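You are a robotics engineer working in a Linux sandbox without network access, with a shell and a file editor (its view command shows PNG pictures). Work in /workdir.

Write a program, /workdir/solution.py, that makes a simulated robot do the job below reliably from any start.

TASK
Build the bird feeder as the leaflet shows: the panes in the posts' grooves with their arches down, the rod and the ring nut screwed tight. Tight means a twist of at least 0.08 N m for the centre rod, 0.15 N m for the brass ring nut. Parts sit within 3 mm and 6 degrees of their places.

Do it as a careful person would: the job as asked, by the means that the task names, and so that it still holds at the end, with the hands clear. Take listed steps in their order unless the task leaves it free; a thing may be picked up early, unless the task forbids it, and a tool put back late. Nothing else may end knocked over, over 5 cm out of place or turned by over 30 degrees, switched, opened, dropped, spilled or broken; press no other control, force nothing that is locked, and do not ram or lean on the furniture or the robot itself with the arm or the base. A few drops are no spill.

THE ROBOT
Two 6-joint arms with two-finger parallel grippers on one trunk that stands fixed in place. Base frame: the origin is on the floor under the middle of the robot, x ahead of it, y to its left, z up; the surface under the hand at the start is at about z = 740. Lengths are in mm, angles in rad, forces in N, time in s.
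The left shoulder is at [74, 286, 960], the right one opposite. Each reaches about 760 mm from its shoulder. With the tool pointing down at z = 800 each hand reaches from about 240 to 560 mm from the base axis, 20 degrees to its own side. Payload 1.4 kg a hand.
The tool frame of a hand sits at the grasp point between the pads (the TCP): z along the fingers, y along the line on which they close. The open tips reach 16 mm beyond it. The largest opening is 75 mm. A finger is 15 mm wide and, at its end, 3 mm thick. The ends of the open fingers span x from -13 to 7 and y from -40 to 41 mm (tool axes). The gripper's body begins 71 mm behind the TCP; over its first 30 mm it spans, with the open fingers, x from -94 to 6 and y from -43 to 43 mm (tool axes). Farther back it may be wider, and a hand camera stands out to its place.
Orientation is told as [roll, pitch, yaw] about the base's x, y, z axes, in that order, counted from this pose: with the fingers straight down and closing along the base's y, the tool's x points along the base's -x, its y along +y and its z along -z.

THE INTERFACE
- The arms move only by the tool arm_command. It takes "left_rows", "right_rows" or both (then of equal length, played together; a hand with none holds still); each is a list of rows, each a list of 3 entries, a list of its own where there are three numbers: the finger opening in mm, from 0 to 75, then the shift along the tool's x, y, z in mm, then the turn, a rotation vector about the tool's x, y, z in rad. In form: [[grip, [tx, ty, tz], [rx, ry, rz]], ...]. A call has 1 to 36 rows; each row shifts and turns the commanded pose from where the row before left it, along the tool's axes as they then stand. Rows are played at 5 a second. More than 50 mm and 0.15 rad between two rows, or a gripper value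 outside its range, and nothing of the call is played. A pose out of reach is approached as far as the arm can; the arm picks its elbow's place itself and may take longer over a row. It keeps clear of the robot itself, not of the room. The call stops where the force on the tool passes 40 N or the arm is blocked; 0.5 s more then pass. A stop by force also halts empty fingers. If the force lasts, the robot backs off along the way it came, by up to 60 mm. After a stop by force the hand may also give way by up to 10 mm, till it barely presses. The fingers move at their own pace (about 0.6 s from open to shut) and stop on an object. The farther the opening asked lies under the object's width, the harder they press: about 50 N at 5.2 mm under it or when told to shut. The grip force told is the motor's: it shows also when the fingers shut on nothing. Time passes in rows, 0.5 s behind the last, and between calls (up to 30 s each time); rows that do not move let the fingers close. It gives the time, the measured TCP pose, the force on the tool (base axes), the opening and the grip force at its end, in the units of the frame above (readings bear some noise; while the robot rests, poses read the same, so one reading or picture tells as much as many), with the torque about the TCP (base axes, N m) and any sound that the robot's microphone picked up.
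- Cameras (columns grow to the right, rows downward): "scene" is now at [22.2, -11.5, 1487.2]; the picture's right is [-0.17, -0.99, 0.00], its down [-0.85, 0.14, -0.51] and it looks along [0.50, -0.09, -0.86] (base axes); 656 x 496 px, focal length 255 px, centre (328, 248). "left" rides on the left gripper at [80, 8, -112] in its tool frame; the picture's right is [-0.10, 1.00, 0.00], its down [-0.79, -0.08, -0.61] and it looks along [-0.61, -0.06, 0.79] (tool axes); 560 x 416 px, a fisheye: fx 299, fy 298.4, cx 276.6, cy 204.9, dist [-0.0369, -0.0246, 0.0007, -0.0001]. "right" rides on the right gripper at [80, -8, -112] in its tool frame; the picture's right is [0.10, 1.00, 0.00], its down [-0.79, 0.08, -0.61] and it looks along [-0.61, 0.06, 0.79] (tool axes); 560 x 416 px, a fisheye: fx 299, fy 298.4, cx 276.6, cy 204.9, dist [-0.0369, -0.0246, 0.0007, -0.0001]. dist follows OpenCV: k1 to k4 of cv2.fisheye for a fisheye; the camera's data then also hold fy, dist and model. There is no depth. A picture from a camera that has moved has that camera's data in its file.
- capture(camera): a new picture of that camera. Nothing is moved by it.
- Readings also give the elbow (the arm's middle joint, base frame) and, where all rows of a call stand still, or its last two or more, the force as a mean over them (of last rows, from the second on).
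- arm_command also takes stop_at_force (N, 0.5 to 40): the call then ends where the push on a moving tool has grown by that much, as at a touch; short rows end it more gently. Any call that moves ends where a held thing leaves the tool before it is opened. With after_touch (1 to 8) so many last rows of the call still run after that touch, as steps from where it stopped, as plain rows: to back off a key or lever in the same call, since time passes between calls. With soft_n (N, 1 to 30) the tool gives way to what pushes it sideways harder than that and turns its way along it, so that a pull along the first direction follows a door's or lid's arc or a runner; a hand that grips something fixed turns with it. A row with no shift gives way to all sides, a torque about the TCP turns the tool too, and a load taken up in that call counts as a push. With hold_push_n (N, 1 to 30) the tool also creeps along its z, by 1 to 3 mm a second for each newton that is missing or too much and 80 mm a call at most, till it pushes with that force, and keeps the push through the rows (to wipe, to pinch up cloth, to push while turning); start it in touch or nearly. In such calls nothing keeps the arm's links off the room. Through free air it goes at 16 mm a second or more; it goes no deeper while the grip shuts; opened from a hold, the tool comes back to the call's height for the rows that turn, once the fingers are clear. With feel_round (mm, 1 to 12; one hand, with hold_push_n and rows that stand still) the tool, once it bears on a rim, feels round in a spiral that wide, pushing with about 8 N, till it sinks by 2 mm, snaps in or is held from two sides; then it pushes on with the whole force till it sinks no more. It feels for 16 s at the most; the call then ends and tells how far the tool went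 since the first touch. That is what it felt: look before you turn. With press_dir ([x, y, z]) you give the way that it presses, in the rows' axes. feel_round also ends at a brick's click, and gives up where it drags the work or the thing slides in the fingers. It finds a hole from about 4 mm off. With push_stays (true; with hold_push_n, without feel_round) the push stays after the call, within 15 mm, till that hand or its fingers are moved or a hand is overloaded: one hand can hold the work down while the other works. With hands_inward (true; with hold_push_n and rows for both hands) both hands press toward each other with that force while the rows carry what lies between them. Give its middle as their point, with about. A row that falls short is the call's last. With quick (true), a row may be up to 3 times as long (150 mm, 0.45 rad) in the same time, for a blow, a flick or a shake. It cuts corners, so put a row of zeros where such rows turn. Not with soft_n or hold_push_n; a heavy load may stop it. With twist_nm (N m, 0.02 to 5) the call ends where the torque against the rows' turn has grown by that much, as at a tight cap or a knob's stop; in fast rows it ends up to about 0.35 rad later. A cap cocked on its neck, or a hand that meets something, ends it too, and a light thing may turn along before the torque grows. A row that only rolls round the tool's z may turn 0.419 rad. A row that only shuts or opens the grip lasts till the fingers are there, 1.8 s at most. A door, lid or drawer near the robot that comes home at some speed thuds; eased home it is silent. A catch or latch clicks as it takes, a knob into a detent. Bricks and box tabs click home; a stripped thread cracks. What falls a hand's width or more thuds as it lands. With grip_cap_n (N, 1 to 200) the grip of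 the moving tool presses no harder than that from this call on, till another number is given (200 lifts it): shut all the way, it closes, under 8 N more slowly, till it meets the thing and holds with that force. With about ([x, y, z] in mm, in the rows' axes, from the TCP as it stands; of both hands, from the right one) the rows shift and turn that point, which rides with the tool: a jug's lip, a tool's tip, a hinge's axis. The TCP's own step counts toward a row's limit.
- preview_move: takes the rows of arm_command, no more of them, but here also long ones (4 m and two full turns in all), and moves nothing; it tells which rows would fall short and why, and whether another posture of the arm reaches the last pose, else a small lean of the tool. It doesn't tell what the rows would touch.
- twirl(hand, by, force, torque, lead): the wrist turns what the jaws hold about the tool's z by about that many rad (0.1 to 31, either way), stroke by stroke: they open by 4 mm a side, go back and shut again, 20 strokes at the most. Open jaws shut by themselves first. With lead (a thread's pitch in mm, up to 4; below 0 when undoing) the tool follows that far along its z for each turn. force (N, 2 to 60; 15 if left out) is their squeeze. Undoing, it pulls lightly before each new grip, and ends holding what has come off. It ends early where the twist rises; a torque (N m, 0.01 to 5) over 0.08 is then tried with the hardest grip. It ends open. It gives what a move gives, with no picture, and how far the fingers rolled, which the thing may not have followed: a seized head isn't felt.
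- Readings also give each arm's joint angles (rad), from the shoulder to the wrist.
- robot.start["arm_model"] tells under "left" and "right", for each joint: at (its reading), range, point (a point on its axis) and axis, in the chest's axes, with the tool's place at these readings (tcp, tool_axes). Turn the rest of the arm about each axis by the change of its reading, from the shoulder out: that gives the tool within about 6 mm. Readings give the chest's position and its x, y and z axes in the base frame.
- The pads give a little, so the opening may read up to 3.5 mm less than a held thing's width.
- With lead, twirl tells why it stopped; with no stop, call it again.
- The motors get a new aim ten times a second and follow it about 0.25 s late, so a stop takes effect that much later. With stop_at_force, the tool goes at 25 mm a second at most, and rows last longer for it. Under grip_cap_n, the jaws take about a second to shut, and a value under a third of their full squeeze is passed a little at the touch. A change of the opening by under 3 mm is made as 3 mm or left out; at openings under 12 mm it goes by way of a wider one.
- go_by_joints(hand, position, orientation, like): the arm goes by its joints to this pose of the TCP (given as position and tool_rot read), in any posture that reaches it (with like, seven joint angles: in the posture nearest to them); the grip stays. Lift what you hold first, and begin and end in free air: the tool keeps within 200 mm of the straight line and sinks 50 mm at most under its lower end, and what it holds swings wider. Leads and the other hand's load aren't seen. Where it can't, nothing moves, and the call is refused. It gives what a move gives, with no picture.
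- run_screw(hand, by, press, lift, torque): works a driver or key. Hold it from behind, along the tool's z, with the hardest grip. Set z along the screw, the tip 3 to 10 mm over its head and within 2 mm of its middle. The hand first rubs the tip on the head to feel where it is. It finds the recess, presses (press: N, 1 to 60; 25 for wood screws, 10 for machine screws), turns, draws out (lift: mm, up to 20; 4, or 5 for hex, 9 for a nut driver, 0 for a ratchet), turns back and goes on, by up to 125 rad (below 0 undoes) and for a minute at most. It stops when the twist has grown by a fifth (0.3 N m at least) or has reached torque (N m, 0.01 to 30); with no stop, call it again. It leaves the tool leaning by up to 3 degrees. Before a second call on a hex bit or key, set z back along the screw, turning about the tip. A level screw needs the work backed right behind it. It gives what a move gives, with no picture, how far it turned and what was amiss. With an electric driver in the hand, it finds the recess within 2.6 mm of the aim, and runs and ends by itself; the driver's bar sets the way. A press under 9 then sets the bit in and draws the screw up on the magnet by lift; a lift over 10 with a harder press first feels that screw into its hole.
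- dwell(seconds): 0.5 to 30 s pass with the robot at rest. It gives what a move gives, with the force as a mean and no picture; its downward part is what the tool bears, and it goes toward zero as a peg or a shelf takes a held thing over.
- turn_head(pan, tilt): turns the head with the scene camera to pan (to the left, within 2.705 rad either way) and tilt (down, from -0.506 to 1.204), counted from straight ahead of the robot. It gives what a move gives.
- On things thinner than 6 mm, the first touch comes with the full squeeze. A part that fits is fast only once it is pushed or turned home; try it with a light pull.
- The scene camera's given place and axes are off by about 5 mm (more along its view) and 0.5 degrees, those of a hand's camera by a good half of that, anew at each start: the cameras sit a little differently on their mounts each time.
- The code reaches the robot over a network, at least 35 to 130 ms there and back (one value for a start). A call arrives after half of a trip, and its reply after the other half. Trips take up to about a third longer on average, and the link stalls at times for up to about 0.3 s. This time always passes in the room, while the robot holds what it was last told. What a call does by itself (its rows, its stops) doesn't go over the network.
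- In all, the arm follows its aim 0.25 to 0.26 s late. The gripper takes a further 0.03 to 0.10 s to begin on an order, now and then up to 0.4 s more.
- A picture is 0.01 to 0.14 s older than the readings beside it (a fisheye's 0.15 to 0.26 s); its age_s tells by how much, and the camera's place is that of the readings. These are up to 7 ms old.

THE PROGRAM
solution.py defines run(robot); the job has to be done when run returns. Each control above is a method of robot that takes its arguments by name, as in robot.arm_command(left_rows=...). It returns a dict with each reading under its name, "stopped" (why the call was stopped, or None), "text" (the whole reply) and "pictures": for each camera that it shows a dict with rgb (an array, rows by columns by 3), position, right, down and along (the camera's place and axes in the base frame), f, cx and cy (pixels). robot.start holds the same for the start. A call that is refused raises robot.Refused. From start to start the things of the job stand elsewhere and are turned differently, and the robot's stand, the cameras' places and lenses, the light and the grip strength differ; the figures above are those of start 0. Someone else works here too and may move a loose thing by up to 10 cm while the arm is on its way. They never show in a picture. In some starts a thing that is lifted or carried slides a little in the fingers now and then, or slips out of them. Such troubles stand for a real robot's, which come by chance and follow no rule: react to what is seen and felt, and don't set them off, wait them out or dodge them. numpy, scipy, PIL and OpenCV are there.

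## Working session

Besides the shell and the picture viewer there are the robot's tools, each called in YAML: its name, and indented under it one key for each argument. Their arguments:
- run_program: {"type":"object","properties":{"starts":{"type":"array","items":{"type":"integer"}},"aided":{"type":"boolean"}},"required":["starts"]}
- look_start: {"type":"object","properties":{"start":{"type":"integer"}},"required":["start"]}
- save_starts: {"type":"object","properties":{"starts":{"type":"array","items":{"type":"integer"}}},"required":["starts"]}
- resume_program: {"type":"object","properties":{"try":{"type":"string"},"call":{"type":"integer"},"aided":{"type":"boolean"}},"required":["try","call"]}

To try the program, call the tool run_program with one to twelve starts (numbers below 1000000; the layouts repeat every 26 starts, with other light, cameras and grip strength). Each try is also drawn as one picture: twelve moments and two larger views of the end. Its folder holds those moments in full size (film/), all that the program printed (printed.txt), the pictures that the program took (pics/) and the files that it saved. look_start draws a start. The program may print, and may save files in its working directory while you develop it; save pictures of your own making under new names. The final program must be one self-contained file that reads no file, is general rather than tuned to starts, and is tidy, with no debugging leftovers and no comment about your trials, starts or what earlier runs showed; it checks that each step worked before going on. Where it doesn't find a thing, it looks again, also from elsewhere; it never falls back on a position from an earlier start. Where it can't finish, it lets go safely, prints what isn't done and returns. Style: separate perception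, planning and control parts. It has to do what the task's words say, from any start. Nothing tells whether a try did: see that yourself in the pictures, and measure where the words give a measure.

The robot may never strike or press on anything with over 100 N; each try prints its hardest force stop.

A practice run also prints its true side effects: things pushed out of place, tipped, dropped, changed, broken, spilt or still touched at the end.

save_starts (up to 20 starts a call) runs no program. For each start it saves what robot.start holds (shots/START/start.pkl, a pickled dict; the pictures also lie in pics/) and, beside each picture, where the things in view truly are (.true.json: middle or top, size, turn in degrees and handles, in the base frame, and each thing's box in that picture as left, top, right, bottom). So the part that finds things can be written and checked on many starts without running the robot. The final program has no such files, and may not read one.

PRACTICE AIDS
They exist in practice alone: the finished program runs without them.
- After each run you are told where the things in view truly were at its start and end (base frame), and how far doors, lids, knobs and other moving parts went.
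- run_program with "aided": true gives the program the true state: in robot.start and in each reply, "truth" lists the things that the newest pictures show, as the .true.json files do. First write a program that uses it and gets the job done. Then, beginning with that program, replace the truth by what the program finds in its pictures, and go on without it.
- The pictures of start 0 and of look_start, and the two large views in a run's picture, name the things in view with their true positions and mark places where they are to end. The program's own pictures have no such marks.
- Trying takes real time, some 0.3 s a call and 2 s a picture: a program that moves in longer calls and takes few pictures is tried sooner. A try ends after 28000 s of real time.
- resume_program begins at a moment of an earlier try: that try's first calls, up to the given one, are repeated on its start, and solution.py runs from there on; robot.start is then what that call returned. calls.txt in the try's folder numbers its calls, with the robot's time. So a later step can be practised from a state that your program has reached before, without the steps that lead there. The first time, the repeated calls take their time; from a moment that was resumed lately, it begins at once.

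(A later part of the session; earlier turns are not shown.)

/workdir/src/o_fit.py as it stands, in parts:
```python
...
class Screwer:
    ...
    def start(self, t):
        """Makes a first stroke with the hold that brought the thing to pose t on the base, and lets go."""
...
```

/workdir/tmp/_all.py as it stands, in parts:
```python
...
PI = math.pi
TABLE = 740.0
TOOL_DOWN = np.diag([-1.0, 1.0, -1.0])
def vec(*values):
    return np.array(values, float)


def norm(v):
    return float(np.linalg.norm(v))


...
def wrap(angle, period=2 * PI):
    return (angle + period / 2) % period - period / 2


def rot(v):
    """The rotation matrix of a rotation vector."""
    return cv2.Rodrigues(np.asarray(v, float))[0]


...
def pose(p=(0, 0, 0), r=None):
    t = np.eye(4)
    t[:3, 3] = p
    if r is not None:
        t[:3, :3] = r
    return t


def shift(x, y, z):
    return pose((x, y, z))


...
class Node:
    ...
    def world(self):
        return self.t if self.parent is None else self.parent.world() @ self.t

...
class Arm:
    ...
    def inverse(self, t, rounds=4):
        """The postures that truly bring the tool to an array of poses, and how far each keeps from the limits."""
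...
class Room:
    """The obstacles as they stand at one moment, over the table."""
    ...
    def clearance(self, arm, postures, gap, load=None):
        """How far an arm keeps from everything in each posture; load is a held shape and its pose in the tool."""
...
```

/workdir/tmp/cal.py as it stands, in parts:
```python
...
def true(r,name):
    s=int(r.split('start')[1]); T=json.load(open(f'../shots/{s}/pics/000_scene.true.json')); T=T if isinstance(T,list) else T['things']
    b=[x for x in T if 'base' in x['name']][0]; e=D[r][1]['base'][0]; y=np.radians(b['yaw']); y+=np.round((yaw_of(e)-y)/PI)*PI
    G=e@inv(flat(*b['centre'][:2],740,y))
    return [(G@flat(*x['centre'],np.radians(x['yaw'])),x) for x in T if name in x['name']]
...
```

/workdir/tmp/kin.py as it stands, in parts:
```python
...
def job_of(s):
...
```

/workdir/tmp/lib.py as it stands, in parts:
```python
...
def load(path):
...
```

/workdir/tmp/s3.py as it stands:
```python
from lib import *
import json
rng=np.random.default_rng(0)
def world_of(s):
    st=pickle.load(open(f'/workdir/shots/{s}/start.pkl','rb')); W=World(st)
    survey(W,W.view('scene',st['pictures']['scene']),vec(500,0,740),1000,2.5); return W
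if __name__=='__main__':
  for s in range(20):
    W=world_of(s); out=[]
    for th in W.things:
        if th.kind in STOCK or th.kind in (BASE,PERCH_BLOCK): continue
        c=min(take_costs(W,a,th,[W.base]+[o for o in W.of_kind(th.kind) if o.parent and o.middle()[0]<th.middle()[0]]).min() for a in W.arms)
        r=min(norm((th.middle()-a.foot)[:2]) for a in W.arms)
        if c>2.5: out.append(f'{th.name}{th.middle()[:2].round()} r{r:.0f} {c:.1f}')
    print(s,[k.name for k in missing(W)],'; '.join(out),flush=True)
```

```bash
cd /workdir; for s in 1 2 3 4 5 6 7 8 9 10 11 12; do echo "== $s: $(grep -c ' rake' runs/025_start$s/dev.txt)"; done; grep -n -A14 ' rake' runs/025_start10/dev.txt | cut -c1-170 | head -120
```

```text
== 1: 3
== 2: 0
== 3: 0
== 4: 0
== 5: 1
== 6: 0
== 7: 0
== 8: 0
== 9: 5
== 10: 12
== 11: 0
== 12: 0
1441: 768 1522.4    rake perch
1442- 769 1525.0      grip (0,20) right tcp[ 600.9 -242.1  876.2] gap0.0 F 20.5 M -0.04 0.04 spring 0.0
1443- 771 1528.5      fit perch R n102 sh0.57 su5 d[ 1.  -0.1  1.6][  4. -19.   8.]
1444- 772 1530.2      glide off [ 0.4 -0.8  1.9] [ 2. -5. -2.]
1445- 773 1531.3      glide off [-0.5  1.7  1.1] [ 0. -0.  1.]
1446- 775 1536.1      glide off [-0.1  0.2  0.2] [ 1. -2. -1.]
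1447- 775 1536.1    find perch right
1448- 777 1539.0      fit perch block R n96 sh0.90 su3 d[ 0.3  1.1 -0.3][ 2. -1. -0.]
1449- 777 1539.0      fit pane rack R n59 sh0.91 su6 d[ 0.1 -0.2  0.8][-4. -1. -1.]
1450- 777 1539.0      fit post rack R n52 sh0.88 su4 d[-0.3 -0.1  0.1][-1. -2. -1.]
1451- 777 1539.0      fit perch R n99 sh0.84 su18 d[ -14.7    2.  -103.9][-5. -2.  1.]
1452- 777 1539.0      fit perch R n99 sh0.85 su0 d[-0.3 -0.2 -0. ][  5. -31.  -1.]
1453: 777 1539.0    rake perch
1454- 778 1540.9      grip (0,20) right tcp[ 597.8 -234.3  858.5] gap0.0 F 20.4 M 0.01 0.02 spring -0.0
1455- 780 1544.0      fit perch R n103 sh0.50 su8 d[2.  0.3 0.9][11.  2. -0.]
1456- 781 1545.8      glide off [ 0.5 -0.   0.7] [ 0. -0.  1.]
1457- 782 1547.0      glide off [ 2.4 -0.1 -0.1] [-1. -5.  1.]
1458- 784 1551.8      glide off [-0.4  0.5 -0.1] [-2. -3.  3.]
1459- 784 1551.8    find perch right
1460- 786 1554.4      fit perch block R n127 sh0.94 su7 d[ 0.6  1.6 -0.6][ 5. -2.  1.]
1461- 786 1554.4      fit pane rack R n61 sh0.91 su4 d[ 0.3 -0.3  0.6][-3. -1.  1.]
1462- 786 1554.4      fit post rack R n71 sh0.92 su3 d[-0.3 -0.1 -0. ][-0. -1. -1.]
1463- 786 1554.4      fit rod block R n52 sh0.88 su0 d[ 0.1 -0.  -0.1][ 0. -0.  0.]
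1464- 786 1554.4      fit perch R n106 sh0.84 su19 d[ -13.4    4.  -108.5][12. 18. -4.]
1465- 786 1554.4      fit perch R n106 sh0.83 su0 d[0.1 0.2 1.6][15. 10. -3.]
1466: 786 1554.4    rake perch
1467- 787 1556.3      grip (0,20) right tcp[ 608.3 -256.6  877.9] gap0.0 F 20.0 M 0.04 0.0 spring 0.01
1468- 789 1559.4      fit perch R n101 sh0.58 su2 d[0.2 0.4 0.8][  1. -11.   4.]
1469- 790 1561.0      glide off [0.8 1.3 2. ] [ 1. -4.  4.]
1470- 791 1562.4      glide off [ 0.2 -2.1  1.1] [ 3.  4. -3.]
1471- 793 1567.1      glide off [-0.1  0.8  1.1] [-1.  4. -0.]
1472- 793 1567.1    find perch right
1473- 795 1570.0      fit perch block R n67 sh0.85 su5 d[ 0.3  1.6 -0.6][ 2. -2. -2.]
1474- 795 1570.0      fit perch R n97 sh0.90 su18 d[ -12.1    2.3 -103.5][13. -4. -2.]
1475- 795 1570.0      fit perch R n97 sh0.91 su1 d[-0.1 -0.4 -0.4][ 18. -49.  -3.]
1476: 795 1570.0    rake perch
1477- 796 1571.8      grip (0,20) right tcp[ 596.3 -259.3  851. ] gap0.0 F 20.7 M 0.03 -0.02 spring -0.0
1478- 798 1575.3      fit perch R n101 sh0.58 su8 d[2.1 0.2 1.2][ 6. -9.  5.]
1479- 799 1576.9      glide off [ 1.9 -0.3  1. ] [ 0. -3. -6.]
1480- 800 1578.1      glide off [ 1.4 -0.7  2. ] [-0.  2. -3.]
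1481- 802 1582.8      glide off [ 1.3 -0.5 -0.2] [ 0.  5. -5.]
1482- 802 1582.8    TROUBLE the perch is out of reach
1483- 802 1582.8  install perch
1484- 802 1582.8   bring perch ([ 0. 83. 39.])
1485- 802 1582.8    find perch right
1486- 804 1585.4      fit perch block R n124 sh0.95 su8 d[ 0.4  1.6 -0.6][ 5. -3.  1.]
1487- 804 1585.4      fit post rack R n69 sh0.92 su2 d[-0.3 -0.  -0. ][-1. -1. -1.]
1488- 804 1585.4      fit perch R n105 sh0.77 su18 d[ -13.6    1.7 -105.8][ -6.  14. -13.]
1489- 804 1585.4      fit perch R n104 sh0.77 su0 d[0.2 0.  1.7][  6.   8. -11.]
1490: 804 1585.4    rake perch
1491- 805 1587.2      grip (0,20) right tcp[ 605.8 -250.4  874.2] gap0.0 F 20.7 M 0.04 0.0 spring -0.0
1492- 807 1590.3      fit perch R n100 sh0.67 su7 d[ 2.1  0.  -0.6][ 13. -11.  11.]
1493- 808 1591.9      glide off [-0.8 -1.1 -2. ] [-3.  3. -5.]
1494- 809 1593.1      glide off [-0.6 -0.3  1.9] [-5.  0. -1.]
1495- 811 1597.8      glide off [-1.5  0.1 -1.5] [-7.  5.  3.]
1496- 811 1597.8    find perch right
1497- 813 1600.7      fit perch block R n87 sh0.91 su4 d[ 0.9  1.  -0.4][ 3. -2. -0.]
1498- 813 1600.7      fit pane rack R n48 sh0.89 su2 d[ 0.  -0.1  0.6][-2. -0. -0.]
1499- 813 1600.7      fit post rack R n45 sh0.88 su2 d[-0.2 -0.1  0.1][-0.  0. -1.]
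1500- 813 1600.7      fit perch R n99 sh0.82 su17 d[ -12.6    2.2 -100.9][-3. -7.  1.]
1501- 813 1600.7      fit perch R n99 sh0.82 su0 d[ 0.  -0.1  2.9][ 7. -7. -2.]
1502: 813 1600.7    rake perch
1503- 814 1602.6      grip (0,20) right tcp[ 591.2 -256.3  869.6] gap0.0 F 20.9 M 0.01 -0.01 spring -0.0
1504- 816 1605.9      fit perch R n100 sh0.56 su5 d[1.7 0.3 0.3][7. 2. 2.]
1505- 817 1607.5      glide off [-0.7 -1.5  1.5] [-3.  2. -0.]
1506- 818 1608.6      glide off [-0.8  0.9  0.9] [-3.  0.  3.]
1507- 820 1613.4      glide off [-0.8 -0.7  0. ] [ 3.  3. -4.]
1508- 820 1613.4    find perch right
1509- 822 1616.2      fit perch block R n125 sh0.95 su3 d[ 0.7 -0.5 -0.1][-0. -1. -3.]
1510- 822 1616.2      fit post rack R n66 sh0.92 su3 d[-0.4 -0.1  0. ][-0.  0. -2.]
1511- 822 1616.2      fit perch R n104 sh0.76 su17 d[ -12.7    2.9 -102.3][11.  6.  5.]
1512- 822 1616.2      fit perch R n103 sh0.76 su0 d[-0.2  0.1  1.5][16. -1.  6.]
1513: 822 1616.2    rake perch
1514- 823 1617.9      grip (0,20) right tcp[ 607.4 -283.   896.4] gap0.0 F 20.1 M -0.04 0.01 spring -0.0
1515- 825 1621.2      fit perch R n101 sh0.55 su10 d[-2.5 -0.  -0.8][ 3.  1. -4.]
1516- 826 1623.0      glide off [-1.   1.4  0.1] [-0.  0. -0.]
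1517- 827 1624.2      glide off [-0.2 -0.4  0.5] [-2.  2. -3.]
1518- 829 1628.9      glide off [-1.8 -0.6 -0.8] [ -1.   9. -10.]
1519- 829 1628.9    find perch right
1520- 831 1632.1      fit perch block R n128 sh0.94 su3 d[ 0.6  1.1 -0.3][ 3. -2. -1.]
1521- 831 1632.1      fit pane rack R n85 sh0.93 su4 d[ 0.2 -0.3  0.6][-4. -1.  1.]
1522- 831 1632.1      fit post rack R n75 sh0.93 su1 d[-0.2 -0.1 -0. ][-1. -0. -0.]
1523- 831 1632.1      fit rod block R n55 sh0.87 su0 d[ 0.1 -0.  -0.1][ 0. -0. -0.]
1524- 831 1632.1      fit perch R n106 sh0.79 su17 d[ -12.     2.3 -101.5][  7.  16. -10.]
1525- 831 1632.1      fit perch R n106 sh0.79 su0 d[-0.4  0.1  1. ][15. 15. -7.]
1526: 831 1632.1    rake perch
1527- 832 1633.8      grip (0,20) right tcp[ 609.7 -223.2  898.1] gap0.0 F 20.6 M -0.01 0.01 spring 0.0
1528- 835 1643.4      fit perch R n78 sh0.69 su5 d[-1.4  0.8 -0.6][ 3. -2.  3.]
1529- 836 1644.9      glide off [-1.1 -0.4 -0.9] [ 2.  5. -5.]
1530- 837 1646.1      glide off [ 0.6 -3.   0.4] [-4. -6. -5.]
1531- 839 1650.9      glide off [-0.8 -0.9 -1.1] [-4.  5. -2.]
1532- 839 1650.9    TROUBLE the perch is out of reach
1533- 839 1650.9  install perch
1534- 839 1650.9   bring perch ([ 0. 83. 39.])
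1535- 839 1650.9    find perch right
1536- 841 1654.8      fit perch block R n63 sh0.90 su1 d[0.1 0.  0.3][ 1. -1.  0.]
1537- 841 1654.8      fit perch R n98 sh0.90 su18 d[  -7.9    2.2 -103.6][-10. -24.  17.]
1538- 841 1654.8      fit perch R n98 sh0.90 su0 d[ 1.8 -0.3  3.5][  1. -31.   8.]
1539: 841 1654.8    rake perch
1540- 842 1656.5      grip (0,20) right tcp[ 601.9 -275.1  840.2] gap0.0 F 20.2 M 0.01 0.02 spring 0.0
1541- 844 1660.5      fit perch R n60 sh0.80 su2 d[-1.   0.2  0.6][7. 0. 2.]
1542- 845 1662.0      glide off [-0.7 -0.2 -1.4] [0. 3. 2.]
1543- 846 1663.2      glide off [-0.4  2.   0.5] [ 2. -4.  4.]
1544- 848 1668.0      glide off [-2.2 -0.8 -1. ] [-1.  3. -1.]
1545- 848 1668.0    find perch right
1546- 850 1672.2      fit perch block R n67 sh0.90 su4 d[ 0.4 -0.8  0.4][ 0. -1. -2.]
1547- 850 1672.2      fit perch R n98 sh0.87 su17 d[ -11.7    3.5 -100.8][12. 13. -3.]
1548- 850 1672.2      fit perch R n98 sh0.86 su0 d[ 0.7 -0.1  2.5][18. 12.  6.]
1549: 850 1672.2    rake perch
1550- 850 1672.2     TROUBLE the perch is out of reach
1551- 850 1672.2  install perch
1552- 850 1672.2   bring perch ([ 0. 83. 39.])
1553: 850 1672.2    rake perch
1554- 850 1672.2     TROUBLE the perch is out of reach
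1555- 850 1672.2  Traceback (most recent call last):
1556-  File "solution.py", line 2910, in run
1557-    try: script(job,resumed)
1558-         ~~~~~~^^^^^^^^^^^^^
1559-  File "solution.py", line 2922, in script
1560-    if not resumed: return job.build()
```

```bash
cd /workdir/tmp; cat dv.py | head -30; python3 dv.py 025_start10 771 777 780 786; cat p4.py; python3 p4.py 025_start10 771 776 right; grep -n -A8 ' rake' ../runs/025_start9/dev.txt | grep -v 'fit p[aoe][nsr][et][ c]' | cut -c1-150 | head -70
```

```text
import sys,cv2,numpy as np,glob,os
run=sys.argv[1]; ims=[]
have=sorted(int(os.path.basename(f)[:4]) for f in glob.glob(f'/workdir/runs/{run}/dv/*.jpg'))
for n in sys.argv[2:]:
    n=min(have,key=lambda k:abs(k-int(n)-.1))
    im=cv2.imread(f'/workdir/runs/{run}/dv/{n:04d}.jpg')
    im=np.ascontiguousarray(im[::-1,::-1]) if im.shape[1]==840 else cv2.resize(im,(840,624))
    cv2.putText(im,str(n),(5,20),0,.7,(255,255,255),2); ims.append(im)
while len(ims)%2 and len(ims)>1: ims.append(ims[0]*0)
im=np.vstack([np.hstack(ims[i:i+2]) for i in range(0,len(ims),2)])
if len(ims)>2: im=cv2.resize(im,None,fx=.75,fy=.75,interpolation=cv2.INTER_AREA)
cv2.imwrite('/workdir/tmp/o.png',im)
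from lib import *
L=load(sys.argv[1]); a,b=int(sys.argv[2]),int(sys.argv[3]); arm=sys.argv[4]
for n in range(a,b+1):
    name,kw,r,tag=L[n]
    if name=='arm_command':
        print(n,list(kw)[0][:5],len(list(kw.values())[0]),*[np.array(r[arm+k]) for k in ('_position','_tool_rot','_force','_moment')],r[arm+'_finger_gap'],r['text'][r['text'].find('sound'):][:60] if 'sound' in r['text'] else '')
772 right 4 [ 771.2 -254.2  769.3] [ 1.122 -0.103 -1.489] [-5.8  0.   2.2] [-0.02  0.06 -0.02] 0.0 
773 right 3 [ 770.3 -251.7  762.5] [ 1.117 -0.105 -1.485] [-0.1 -0.2  1.9] [ 0.01 -0.01  0.03] 0.0 
774 right 14 [ 665.8 -262.4  751. ] [ 1.089 -0.101 -1.487] [ 1.3  0.8 -1.3] [ 0.03  0.01 -0.02] 0.0 
775 right 4 [ 671.  -260.1  791.7] [ 1.119 -0.105 -1.489] [ 0.8 -0.7 -0.7] [-0.03 -0.01 -0.01] 0.0 
776 right 10 [ 598.6 -228.9  861.3] [ 0.516 -0.454 -1.147] [ 0.4 -0.6 -0.1] [ 0.03 -0.03  0.01] 0.0 
1345: 571 1049.7    rake pane
1346- 571 1049.7     TROUBLE the pane is out of reach
1347- 571 1049.7  install pane
1348- 571 1049.7   bring pane ([ -0. -45.  25.])
1349: 571 1049.7    rake pane
1350- 571 1049.7     TROUBLE the pane is out of reach
1351- 571 1049.7  install pane
1352- 571 1049.7   bring pane ([ -0. -45.  25.])
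1353: 571 1049.7    rake pane
1354- 571 1049.7     TROUBLE the pane is out of reach
1355- 571 1049.7  install pane
1356- 571 1049.7   bring pane ([ -0. -45.  25.])
1357: 571 1049.7    rake pane
1358- 571 1049.7     TROUBLE the pane is out of reach
1359- 571 1049.7  Traceback (most recent call last):
1360-  File "solution.py", line 2910, in run
1361-    try: script(job,resumed)
1362-         ~~~~~~^^^^^^^^^^^^^
1363-  File "solution.py", line 2922, in script
1364-    if not resumed: return job.build()
1365-                           ~~~~~~~~~^^
--
1391:  File "solution.py", line 2347, in rake
1392-    arm, start, end = plan_rake(world, thing)
1393-                      ~~~~~~~~~^^^^^^^^^^^^^^
1394-  File "solution.py", line 2001, in plan_rake
1395-    raise Trouble("the %s is out of reach" % thing.name)
1396-<run_path>.Trouble: the pane is out of reach
1397-
1398- 571 1049.7  CHECKPOINT failed
```

View /workdir/tmp/o.png

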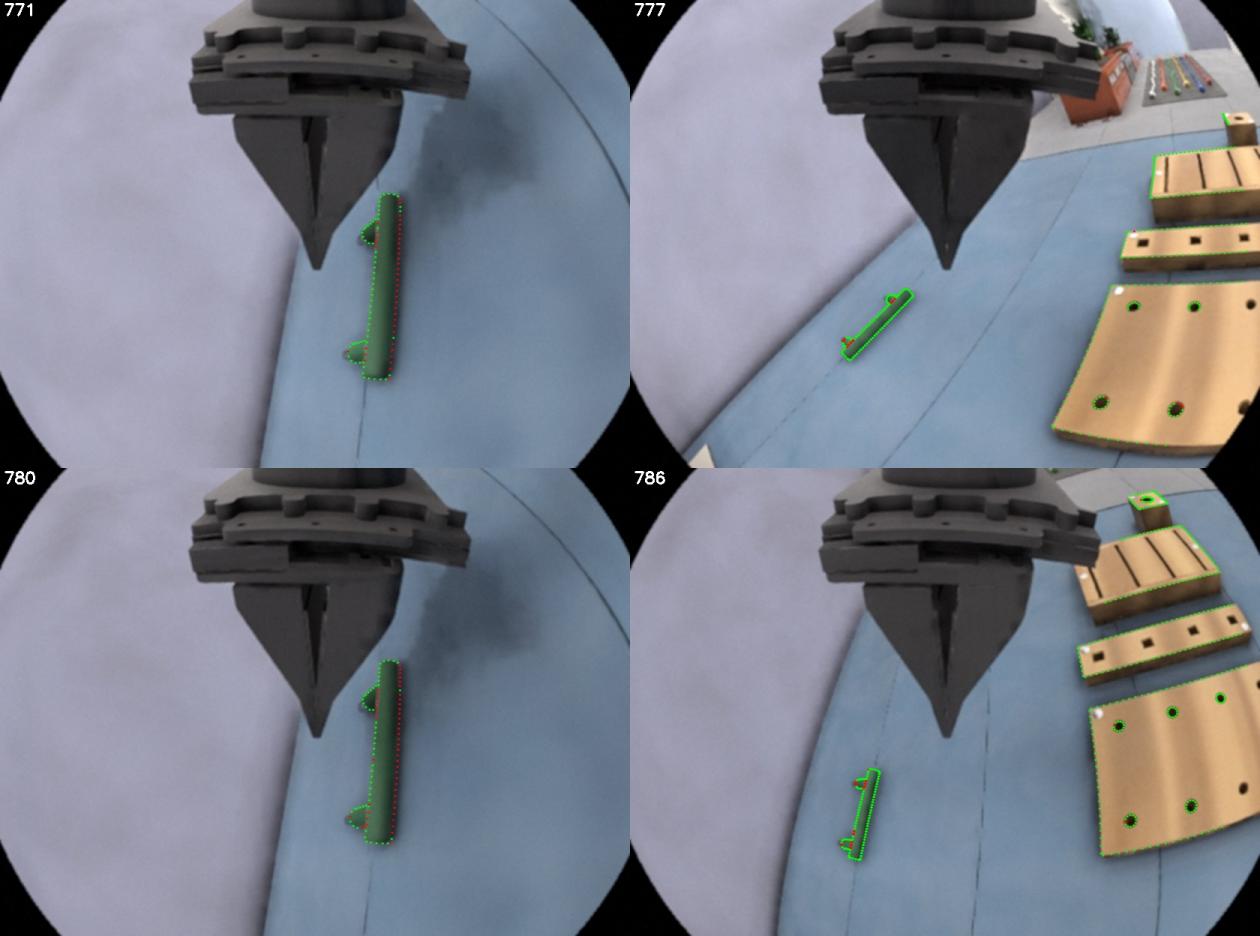

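```bash
cd /workdir/tmp; grep -n -A12 ' rake' ../runs/025_start1/dev.txt ../runs/025_start5/dev.txt | grep -v 'fit \(perch block\|post rack\|pane rack\|rod block\|base\)' | cut -c12-150 | head -50; cat ../src/e_arm.py | sed -n 1,125p; cat cp.py lib.py
```

```text
_start1/dev.txt:453: 336  850.3    rake cup
_start1/dev.txt-454- 336  850.3     TROUBLE the cup is out of reach
_start1/dev.txt-455- 336  850.3  install cup
_start1/dev.txt-456- 336  850.3   bring cup ([-82.   0.  15.])
_start1/dev.txt:457: 336  850.3    rake cup
_start1/dev.txt-458- 336  850.3     TROUBLE the cup is out of reach
_start1/dev.txt-459- 336  850.3  Traceback (most recent call last):
_start1/dev.txt-460-  File "solution.py", line 2910, in run
_start1/dev.txt-461-    try: script(job,resumed)
_start1/dev.txt-462-         ~~~~~~^^^^^^^^^^^^^
_start1/dev.txt-463-  File "solution.py", line 2922, in script
_start1/dev.txt-464-    if not resumed: return job.build()
_start1/dev.txt-465-                           ~~~~~~~~~^^
_start1/dev.txt-466-  File "solution.py", line 2763, in build
_start1/dev.txt-467-    self.insist(self.install, kind)
_start1/dev.txt-468-    ~~~~~~~~~~~^^^^^^^^^^^^^^^^^^^^
_start1/dev.txt-469-  File "solution.py", line 2870, in insist

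_start1/dev.txt:491:  File "solution.py", line 2347, in rake
_start1/dev.txt-492-    arm, start, end = plan_rake(world, thing)
_start1/dev.txt-493-                      ~~~~~~~~~^^^^^^^^^^^^^^
_start1/dev.txt-494-  File "solution.py", line 2001, in plan_rake
_start1/dev.txt-495-    raise Trouble("the %s is out of reach" % thing.name)
_start1/dev.txt-496-<run_path>.Trouble: the cup is out of reach
_start1/dev.txt-497-
_start1/dev.txt-498- 336  850.3  CHECKPOINT failed

_start5/dev.txt:1492: 720 1350.6    rake perch
_start5/dev.txt-1493- 721 1353.7      grip (0,20) right tcp[562.3 -71.7 928.6] gap0.0 F 9.7 M 0.0 -0.01 spring 0.02
_start5/dev.txt-1494- 723 1356.7      fit perch R n80 sh0.78 su15 d[3.3 4.4 3.9][-6. -4.  8.]
_start5/dev.txt-1495- 724 1358.3      glide off [0.4 0.7 1.9] [ 3. -5.  2.]
_start5/dev.txt-1496- 725 1359.5      glide off [-0.8  0.5 -0.1] [-2.  1.  1.]
_start5/dev.txt-1497- 727 1364.3      glide off [ 1.3 -1.9 -0. ] [-1. -7. -1.]
_start5/dev.txt-1498- 727 1364.3    find perch right
_start5/dev.txt-1500- 729 1367.8      fit+ base R n42 sh0.73 su2 d[ 1.2 -2.8 -0.9][ -3.  -1. -14.]
_start5/dev.txt-1502- 729 1367.8      fit perch R n109 sh0.84 su17 d[-70.1   5.2 -74.2][-7. -2. -3.]
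_start5/dev.txt-1503- 729 1367.8      fit perch R n109 sh0.83 su1 d[ 0.5 -0.5 -0.4][-19. -15.  -8.]
_start5/dev.txt-1504- 729 1367.8    take left[-35.  12.   3.]z[-0.   -0.57 -0.82] perch


# ======================================================================================================================
# Perception: the arms, and the joint estimate of their errors and of the things' places
# ======================================================================================================================

class Arm:
    """An arm as a chain of nodes. Its readings follow the nominal chain, its true pose the calibrated one."""

    OFFSET, RISE, UPPER, FORE, WRIST, TOOL = 20.0, 41.0, 264.0, vec(-60, 0, 245), 74.0, vec(43.9, 0, 166.4)
    STIFFNESS = vec(80, 80, 80, 11, 10, 10)
    MOST_BEND = 2.7

    def __init__(self, name, start):
        model = start["arm_model"][name]
        self.name, self.side = name, 1 if name == "left" else -1
        self.real = [i for i, (low, high) in enumerate(model["range"]) if high > low]
        self.low, self.high = np.array(model["range"])[self.real].T
        self.high[2] = self.MOST_BEND
        self.foot = np.add(model["point"][0], start["chest position"])
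        self.axes = np.array([-self.side * Z, Y, Y, Y, -self.side * X, Y])
        flange = turn(X * self.side * PI / 2) @ pose(self.TOOL)
        self.nominal = [pose(self.foot), shift(self.OFFSET, 0, self.RISE), pose(Z * self.UPPER), pose(self.FORE),
                        pose(Z * self.WRIST), pose(), flange]
        limbs = {1: limb_shape(((0, 0, 0), (0, 0, self.UPPER + 20), 42)),
                 2: limb_shape(((-55, 0, -10), self.FORE, 36)),
                 3: limb_shape(((0, -36, 0), (0, 36, 0), 32), ((-92, 0, self.WRIST), (-30, 0, self.WRIST), 30),
                               ((-30, 0, 0), (-55, 0, 50), 26))}
        self.links, self.joints, parent = [], [], None
        for i in range(6):
            self.links.append(Node(self.nominal[i], parent))
            parent = Node(pose(), self.links[-1], limbs.get(i), "arm")
            self.joints.append(parent)
        self.tool = Node(flange, parent, gripper_shape(), "gripper")
        self.fingers = [Node(pose(), self.tool, finger_shape(side), "finger") for side in (1, -1)]
        self.case = Node(pose(), self.tool, camera_shape(self.side), "camera")
        self.body = [self.joints[i] for i in limbs] + [self.tool, self.case] + self.fingers
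        self.q, self.gap, self.held, self.pinch = np.zeros(6), 0.0, None, 0.0
        self.read(start)
        self.camera = Node(inv(self.reading) @ camera_pose(start["pictures"][name]), self.tool)

    def read(self, reply):
        """Takes in the readings; the joint angles come in coarse steps, and the tool's pose refines them."""
        q = np.array(reply[self.name + "_joint angles"])[self.real]
        t, jacobian = self.forward(q, nominal=True), self.jacobian(q)
        told = Rotation.from_euler("xyz", reply[self.name + "_tool_rot"]).as_matrix() @ TOOL_DOWN
        misfit = np.r_[reply[self.name + "_position"] - t[:3, 3], rotvec(told @ t[:3, :3].T)]
        weighted = jacobian.T * vec(1e-4, 1e-4, 1e-4, 1, 1, 1)
        self.q = q + np.linalg.solve(weighted @ jacobian + np.eye(6), weighted @ misfit)
        self.gap = float(reply[self.name + "_finger_gap"])
        self.reading = self.forward(self.q, nominal=True)
        for joint, axis, angle in zip(self.joints, self.axes, self.q):
            joint.t = turn(axis * angle)
        for finger, side in zip(self.fingers, (1, -1)):
            finger.t = shift(0, side * self.gap / 2, 0)

    def frames(self, q, nominal=False):
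        """The six joints' frames and the tool's, for any array of postures."""
        q = np.asarray(q, float)
        links = self.nominal if nominal else [node.t for node in self.links + [self.tool]]
        frames, t = [], np.eye(4)
        for i, axis in enumerate(self.axes):
            k = np.zeros((4, 4))
            k[:3, :3] = cross(axis, np.eye(3)).T
            angle = q[..., i, None, None]
            t = t @ links[i] @ (np.eye(4) + np.sin(angle) * k + (1 - np.cos(angle)) * (k @ k))
            frames.append(t)
        return frames + [t @ links[6]]

    def forward(self, q, nominal=False):
        return self.frames(q, nominal)[6]

    def jacobian(self, q):
        """How the TCP shifts and the tool turns, in the base's axes, for each joint."""
        frames = self.frames(q)
        axes = np.array([t[:3, :3] @ axis for t, axis in zip(frames, self.axes)])
        return np.vstack([cross(axes, frames[6][:3, 3] - np.array(frames)[:6, :3, 3]).T, axes.T])

    def _solve(self, t):
        """The nominal chain's postures for an array of tool poses; out of reach, the elbow is straight."""
        wrist = t[..., :3, 3] - t[..., :3, :3] @ self.TOOL - self.foot
        yaw = np.arctan2(wrist[..., 1], wrist[..., 0])
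        c, s = np.cos(yaw)[..., None], np.sin(yaw)[..., None]
        ahead, aside, up = c * t[..., 0, :3] + s * t[..., 1, :3], c * t[..., 1, :3] - s * t[..., 0, :3], t[..., 2, :3]
        swing = np.arccos(np.clip(-self.side * aside[..., 2], -1, 1))
        pitch = (np.arctan2(ahead[..., 2], up[..., 2]) + PI / 2) % (2 * PI) - PI / 2
        c, s = np.cos(pitch), np.sin(pitch)
        roll = np.arctan2(-(ahead[..., 0] * s + up[..., 0] * c) * np.cos(swing)
                          - self.side * aside[..., 0] * np.sin(swing), ahead[..., 0] * c - up[..., 0] * s)
        u = np.hypot(wrist[..., 0], wrist[..., 1]) - self.OFFSET - self.WRIST * s
        v = wrist[..., 2] - self.RISE - self.WRIST * c
        fore = norm(self.FORE)
        bend = np.arccos(np.clip((u * u + v * v - self.UPPER ** 2 - fore ** 2) / (2 * self.UPPER * fore), -1, 1))
        shoulder = np.arctan2(u, v) - np.arctan2(fore * np.sin(bend), self.UPPER + fore * np.cos(bend))
        elbow = bend + math.atan2(-self.FORE[0], self.FORE[2])
        return np.stack([-self.side * yaw, shoulder, elbow, pitch - shoulder - elbow, swing, roll], -1)

    def inverse(self, t, rounds=4):
        """The postures that truly bring the tool to an array of poses, and how far each keeps from the limits."""
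        t = np.asarray(t, float)
        aim = t
        for _ in range(rounds):
            q = self._solve(aim)
            error = inv_all(self.forward(q)) @ t
            aim = self.forward(q, nominal=True) @ error
        q = self._solve(aim)
        return q, self.room(q)

    def room(self, q):
        """How far postures keep from the joints' limits and from a straight elbow."""
        straight = math.atan2(-self.FORE[0], self.FORE[2]) + 0.15
        return np.minimum(np.minimum(q - self.low, self.high - q).min(-1), (q[..., 2] - straight) / 2)


class Estimate:
    """The covariance of the errors of all uncertain nodes: links, camera mounts and things."""

    def __init__(self):
        self.slots, self.covariance = {}, np.zeros((0, 0))

    def doubt(self, node, spread, afresh=False, axes=None):
        """Adds uncertainty to a node: a spread along and round its own axes, or those of a pose in its frame."""
        if node not in self.slots:
            self.slots[node] = slice(len(self.covariance), len(self.covariance) + 6)
            self.covariance = np.pad(self.covariance, (0, 6))
from lib import *
import lib,_all
def restore(path):
    class U(pickle.Unpickler):
        def persistent_load(s,k):
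            if k[0]=='robot': return None
            if k[0]=='cls': return getattr(_all,k[1])
            o=getattr(_all,k[0])
            return o if len(k)==1 else o.shape if k[1]=='shape' else SEATS[o][k[1]]
    return U(open('/workdir/runs/'+path,'rb')).load()
def views(run,cp,first,pick):
    """yield (call, world, view) for chosen calls with the checkpoint's estimate; first = call number of log entry 0"""
    W=restore(f'{run}/cp{cp:04d}.pkl').world
    for i,(n,kw,r,tag) in enumerate(load(run)):
        if 'left_position' in r: W.read(r)
        if n=='capture' and i+first in pick: yield i+first,W,W.view(kw['camera'],r['pictures'][kw['camera']])
def zoom(view,things,W,point,half=60,scale=5,marks=True):
    c=view.project(point); x0,y0=np.clip(np.rint(c-half).astype(int),0,view.size-2*half)
    im=cv2.resize(view.rgb[y0:y0+2*half,x0:x0+2*half,::-1].astype(np.uint8),None,fx=scale,fy=scale,interpolation=cv2.INTER_CUBIC)
    for t in things:
        for u in Trace(view,t,W.blinds()).pixels: cv2.circle(im,tuple(np.rint(((u-(x0,y0)+.5)*scale-.5)*16).astype(int)),16,(0,255,0),-1,cv2.LINE_AA,4)
    return np.ascontiguousarray(im[::-1,::-1])
import glob,pickle,sys,time
_src=''.join(open(f).read() for f in sorted(glob.glob('/workdir/src/[a-z]_*.py')))
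open('/workdir/tmp/_all.py','w').write(_src)
from _all import *
np.set_printoptions(precision=3,suppress=True,linewidth=200)
def campose(P): 
    M=np.stack([P['right'],P['down'],P['along']],1); u,_,vt=np.linalg.svd(M); return pose(P['position'],u@vt)
def draw(view,traces,scale=2,crop=None,flip=True):
    im=cv2.resize(view.rgb.astype(np.uint8)[:,:,::-1],None,fx=scale,fy=scale,interpolation=cv2.INTER_CUBIC)
    for tr in traces:
        if not len(tr.points): continue
        now=view.project(carry(tr.thing.world(),tr.points)); ok=(np.abs(tr.misfit())<1)&(tr.strength>0)
        for u,o in zip(now,ok): cv2.circle(im,tuple(np.rint(((u+.5)*scale-.5)*16).astype(int)),14,(0,255,0) if o else (0,0,255),-1,cv2.LINE_AA,4)
    if flip: im=im[::-1,::-1]
    if crop: im=im[int(crop[1]*scale):int(crop[3]*scale),int(crop[0]*scale):int(crop[2]*scale)]
    return np.ascontiguousarray(im)
def grid(ims,cols,out):
    ims=list(ims)
    while len(ims)%cols: ims.append(np.zeros_like(ims[0]))
    cv2.imwrite(out,np.vstack([np.hstack(ims[i:i+cols]) for i in range(0,len(ims),cols)]))
def load(path):
    out=[]
    with open(path if path.endswith('pkl') else f'/workdir/runs/{path}/log.pkl','rb') as f:
        while True:
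            try: x=pickle.load(f)
            except EOFError: break
            for p in x[2].get('pictures',{}).values(): p['rgb']=cv2.imdecode(p['rgb'],1)
            out.append(x)
    return out
```

```bash
cd /workdir/tmp; ls ../shots | tr '\n' ' '; cat kin.py | head -90
```

```text
0 1 10 11 12 13 14 15 16 17 18 19 2 3 4 5 6 7 8 9 """kinematic harness: kin.py START [seed] -- runs the planning of the whole job with a perfect robot"""
from cp import *
import _all,json,os,traceback
from s3 import world_of
NAMES={'green perch':PERCH,'seed cone':CONE,'feeder base':BASE}
class Fake:
    class Refused(Exception): pass
LOG=[]; ROWS=[0]; WIDTH={}
def setq(arm,q,gap=None):
    arm.q=q.copy()
    if gap is not None: arm.gap=gap
    for j,a,x in zip(arm.joints,arm.axes,q): j.t=turn(a*x)
    for f,s in zip(arm.fingers,(1,-1)): f.t=shift(0,s*arm.gap/2,0)
def play(self,arm,postures,**o):
    q=arm.q
    for stop,_ in self._rows(arm,postures): q=np.clip(q,stop-self.DRAG,stop+self.DRAG); ROWS[0]+=1; self.aims[arm]=stop
    ROWS[0]+=3; setq(arm,q,self.grips[arm] or WIDTH.get(arm,0))
Driver.play=play
class V:
    def __init__(s,n): s.n=n
    def eye(s): return s.n.world()[:3,3]
Driver.look=lambda s,n: V((s.world.left if n=='left' else s.world.right).camera)
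Driver.turn_head=lambda *a: None
def measure(s,view,thing,*a,**k):
    s.estimate.doubt(thing,(.1,.1,.1,.001,.001,.001),True); return True
World.rival=lambda s,v,t,p:(0,t.t)
World.measure=measure; World.measure_held=measure; World.unsure=lambda s,n,r=None: math.sqrt(s.estimate.covariance[s.estimate.slots[n],s.estimate.slots[n]][0,0])
World.take_bearings=lambda s,v,a: [t for t in s.of_kind(BASE) if measure(s,v,t)]
_all.rediscover=lambda w,v,t: measure(w,v,t)
_co=Hands.close_on
def close_on(s,hold,thing): WIDTH[hold.arm]=hold.width-1; _co(s,hold,thing)
Hands.close_on=close_on
def tighten(s):
    s.thing.t=s.seat.copy(); hold=plan_screwing(s.world,s.thing); s.thing.seat=s.seat; s.hands.make_room(hold.arm)
    s.driver.go(hold.arm,posture_for(hold.arm,backed_off(hold.arm,s.thing.world()@hold.grasp)))
Screwer.tighten=tighten
Hands.search=lambda s,k: True
if os.path.exists('kinx.py'): exec(open('kinx.py').read())
def tr(cls,n,tag):
    f=getattr(cls,n)
    def g(s,*a):
        LOG.append(tag(s,*a)); return f(s,*a)
    setattr(cls,n,g)
tr(Hands,'take',lambda s,h,t:' '+t.name[:4]+h.arm.name[0].upper()); tr(Hands,'hand_over',lambda *a:'>'); tr(Hands,'put_down',lambda *a:'v'); tr(Hands,'rake',lambda *a:' rake'); tr(Hands,'drag',lambda *a:' drag')
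_lo=Fitter.lower
def lower(s):
    if len(s.onlookers)<2: LOG.append('(blind)')
    _lo(s)
Fitter.lower=lower
def insist(self,action,*a):
    for i in range(2):
        try: return action(*a)
        except Trouble as e: LOG.append(' [%s@%s]'%(e,'/'.join(f.name for f in traceback.extract_tb(e.__traceback__)[2:] if f.name not in ('g','go','plan_route','lower','close_on')))); last=e
    raise last
Job.insist=insist
def job_of(s):
    cps=sorted(glob.glob(f'/workdir/runs/02[05]_start{s}/cp002[0-7].pkl')+glob.glob(f'/workdir/runs/009_start{s}/cp0021.pkl'))
    if cps:
        job=restore(cps[-1].split('runs/')[1]); W=job.world; W.__dict__.setdefault('refuted',[]); W.plate.shape=plate_shape()
        for a in W.arms: a.__dict__.setdefault('pinch',0)
    else:
        r=Fake(); r.start=pickle.load(open(f'/workdir/shots/{s}/start.pkl','rb')); job=Job(r); W=job.world
        survey(W,W.view('scene',r.start['pictures']['scene']),vec(500,0,740),1000,2.5)
        T=json.load(open(f'/workdir/shots/{s}/pics/000_scene.true.json'))['things']
        for k in missing(W):
            for t in T:
                if k.name in t['name'] and not any(norm(o.middle()[:2]-t['centre'][:2])<25 for o in W.of_kind(k)) and len(W.of_kind(k))<WANTED[k]:
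                    th=Thing(k,pose()); rest=k.rests[0][0]; p=flat(0,0,TABLE,np.radians(t['yaw']))@rest
                    p[:2,3]+=np.array(t['centre'][:2])-carry(p,k.shape.middle)[:2]; W.things.append(th); W.lay(th,p,1,.01)
    for th in W.of_kind(CONE,CUP):
        if th.t[2,2]<.9: W.lay(th,flat(*th.middle()[:2],TABLE,0),1,.01)
    job.driver.robot=Fake(); return job
if __name__=='__main__':
  seed=int(os.environ.get('SEED',0))
  for s in map(int,sys.argv[1:]):
    LOG.clear(); ROWS[0]=0; t0=time.process_time(); job=job_of(s); W=job.world; job.rng=job.hands.rng=np.random.default_rng(seed); miss=[k.name for k in missing(W)]
    try:
        job.insist(job.place_base); LOG.append(' site%s'%np.r_[W.base.t[:2,3],np.degrees(yaw_of(W.base.t))].round())
        for kind in SEATS:
            while len(W.free_seats(kind))>len(SEATS[kind])-len(W.of_kind(kind)): job.insist(job.install,kind)
        job.clear_hands(); res='OK'
    except Trouble as e: res='FAIL'
    except Exception: res='CRASH'; traceback.print_exc()
    if res!='OK':
        from top import topview
        cv2.imwrite(f'/tmp/kin{s}.png',topview(W,arms=True,label=str(s)))
    print(s,res,miss or '',''.join(LOG),'| sim %d cpu %d'%(ROWS[0]/5,time.process_time()-t0),flush=True)
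```

```bash
cd /workdir/tmp; cat > q1.py <<'E'
from kin import *
for s in range(20):
    T=json.load(open(f'/workdir/shots/{s}/pics/000_scene.true.json'))['things']
    st=pickle.load(open(f'/workdir/shots/{s}/start.pkl','rb')); feet=[np.add(st['arm_model'][n]['point'][0],st['chest position'])[:2] for n in('left','right')]
    o=[]
    for t in T:
        c=np.array(t['centre']); r=[norm(c[:2]-f) for f in feet]; i=int(np.argmin(r))
        if min(r)>640 and not any(w in t['name'] for w in('rack','block','leaflet','table')):
            d=c[:2]-feet[i]; o.append(f"{t['name'][-8:]} {'LR'[i]}{min(r):.0f} ({c[0]:.0f},{c[1]:.0f}) rel{np.degrees(wrap(np.radians(t['yaw'])-math.atan2(d[1],d[0]),PI)):.0f}")
    print(s,'; '.join(o))
job=job_of(10); arm=job.world.right; print(arm.foot)
for roll in (0,.5,.8,1.2,1.57):
  for tilt in (.7,.85,.96,1.05,1.1):
    R=rot(Y*-tilt)@TOOL_DOWN@rot(Z*roll); R=[R,rot(Y*-tilt)@TOOL_DOWN@rot(Z*(PI-roll))]
    R=min(R,key=lambda r:r[2,0])
    rs=np.arange(640,800,2.); tools=np.array([pose(vec(60+r,-300,TABLE+3),R)@shift(-1,0,-16) for r in rs]); q,m=arm.inverse(tools)
    c=Room([job.world.plate]).clearance(arm,q[:1],0)[0]
    print(roll,tilt,'r03',rs[m>.03].max(initial=0),'r0',rs[m>0].max(initial=0),'clear %.1f'%c,end=' | ')
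  print()
E
python3 q1.py
```

```text
0 en perch R641 (690,-180) rel-51; ater cup L685 (692,36) rel-61
1 en perch R677 (671,-7) rel44
2 
3 eed cone R655 (713,-344) rel-28; en perch R716 (742,-83) rel-88; en perch R669 (723,-208) rel-21
4 eed cone R690 (732,-456) rel85; en perch R700 (747,-164) rel84; en perch R642 (678,-127) rel-57
5 en perch L670 (679,44) rel-87
6 en perch R664 (722,-244) rel9; en perch R677 (724,-169) rel44
7 
8 
9 en perch R695 (732,-122) rel-58
10 eed cone R669 (677,-559) rel75; en perch R738 (797,-257) rel84
11 en perch R651 (691,-139) rel-5
12 en perch R722 (751,-92) rel-75; ater cup L705 (728,76) rel-88
13 en perch R652 (652,-26) rel-84
14 en perch R682 (737,-221) rel-83
15 
16 
17 en perch L677 (669,4) rel62
18 en perch L696 (704,35) rel-22; en perch R642 (685,-152) rel-56
19 en perch R651 (688,-473) rel46; ater cup L657 (648,6) rel-22
[  60.  -300.   919.1]
0 0.7 r03 664.0 r0 664.0 clear -1.9 | 0 0.85 r03 696.0 r0 696.0 clear -2.5 | 0 0.96 r03 716.0 r0 718.0 clear -2.9 | 0 1.05 r03 730.0 r0 732.0 clear -18.3 | 0 1.1 r03 738.0 r0 738.0 clear -26.9 | 
0.5 0.7 r03 668.0 r0 668.0 clear -2.2 | 0.5 0.85 r03 698.0 r0 700.0 clear -2.9 | 0.5 0.96 r03 718.0 r0 720.0 clear -3.3 | 0.5 1.05 r03 732.0 r0 734.0 clear -15.5 | 0.5 1.1 r03 740.0 r0 740.0 clear -24.1 | 
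0.8 0.7 r03 674.0 r0 674.0 clear -1.8 | 0.8 0.85 r03 704.0 r0 704.0 clear -2.5 | 0.8 0.96 r03 722.0 r0 724.0 clear -2.9 | 0.8 1.05 r03 736.0 r0 736.0 clear -3.9 | 0.8 1.1 r03 742.0 r0 742.0 clear -11.6 | 
1.2 0.7 r03 684.0 r0 686.0 clear -0.9 | 1.2 0.85 r03 712.0 r0 714.0 clear -1.4 | 1.2 0.96 r03 730.0 r0 730.0 clear -1.7 | 1.2 1.05 r03 740.0 r0 742.0 clear -1.9 | 1.2 1.1 r03 746.0 r0 746.0 clear -2.0 | 
1.57 0.7 r03 696.0 r0 698.0 clear 0.4 | 1.57 0.85 r03 722.0 r0 724.0 clear 0.1 | 1.57 0.96 r03 736.0 r0 738.0 clear -0.1 | 1.57 1.05 r03 746.0 r0 748.0 clear -0.2 | 1.57 1.1 r03 750.0 r0 752.0 clear -0.9 | 
```

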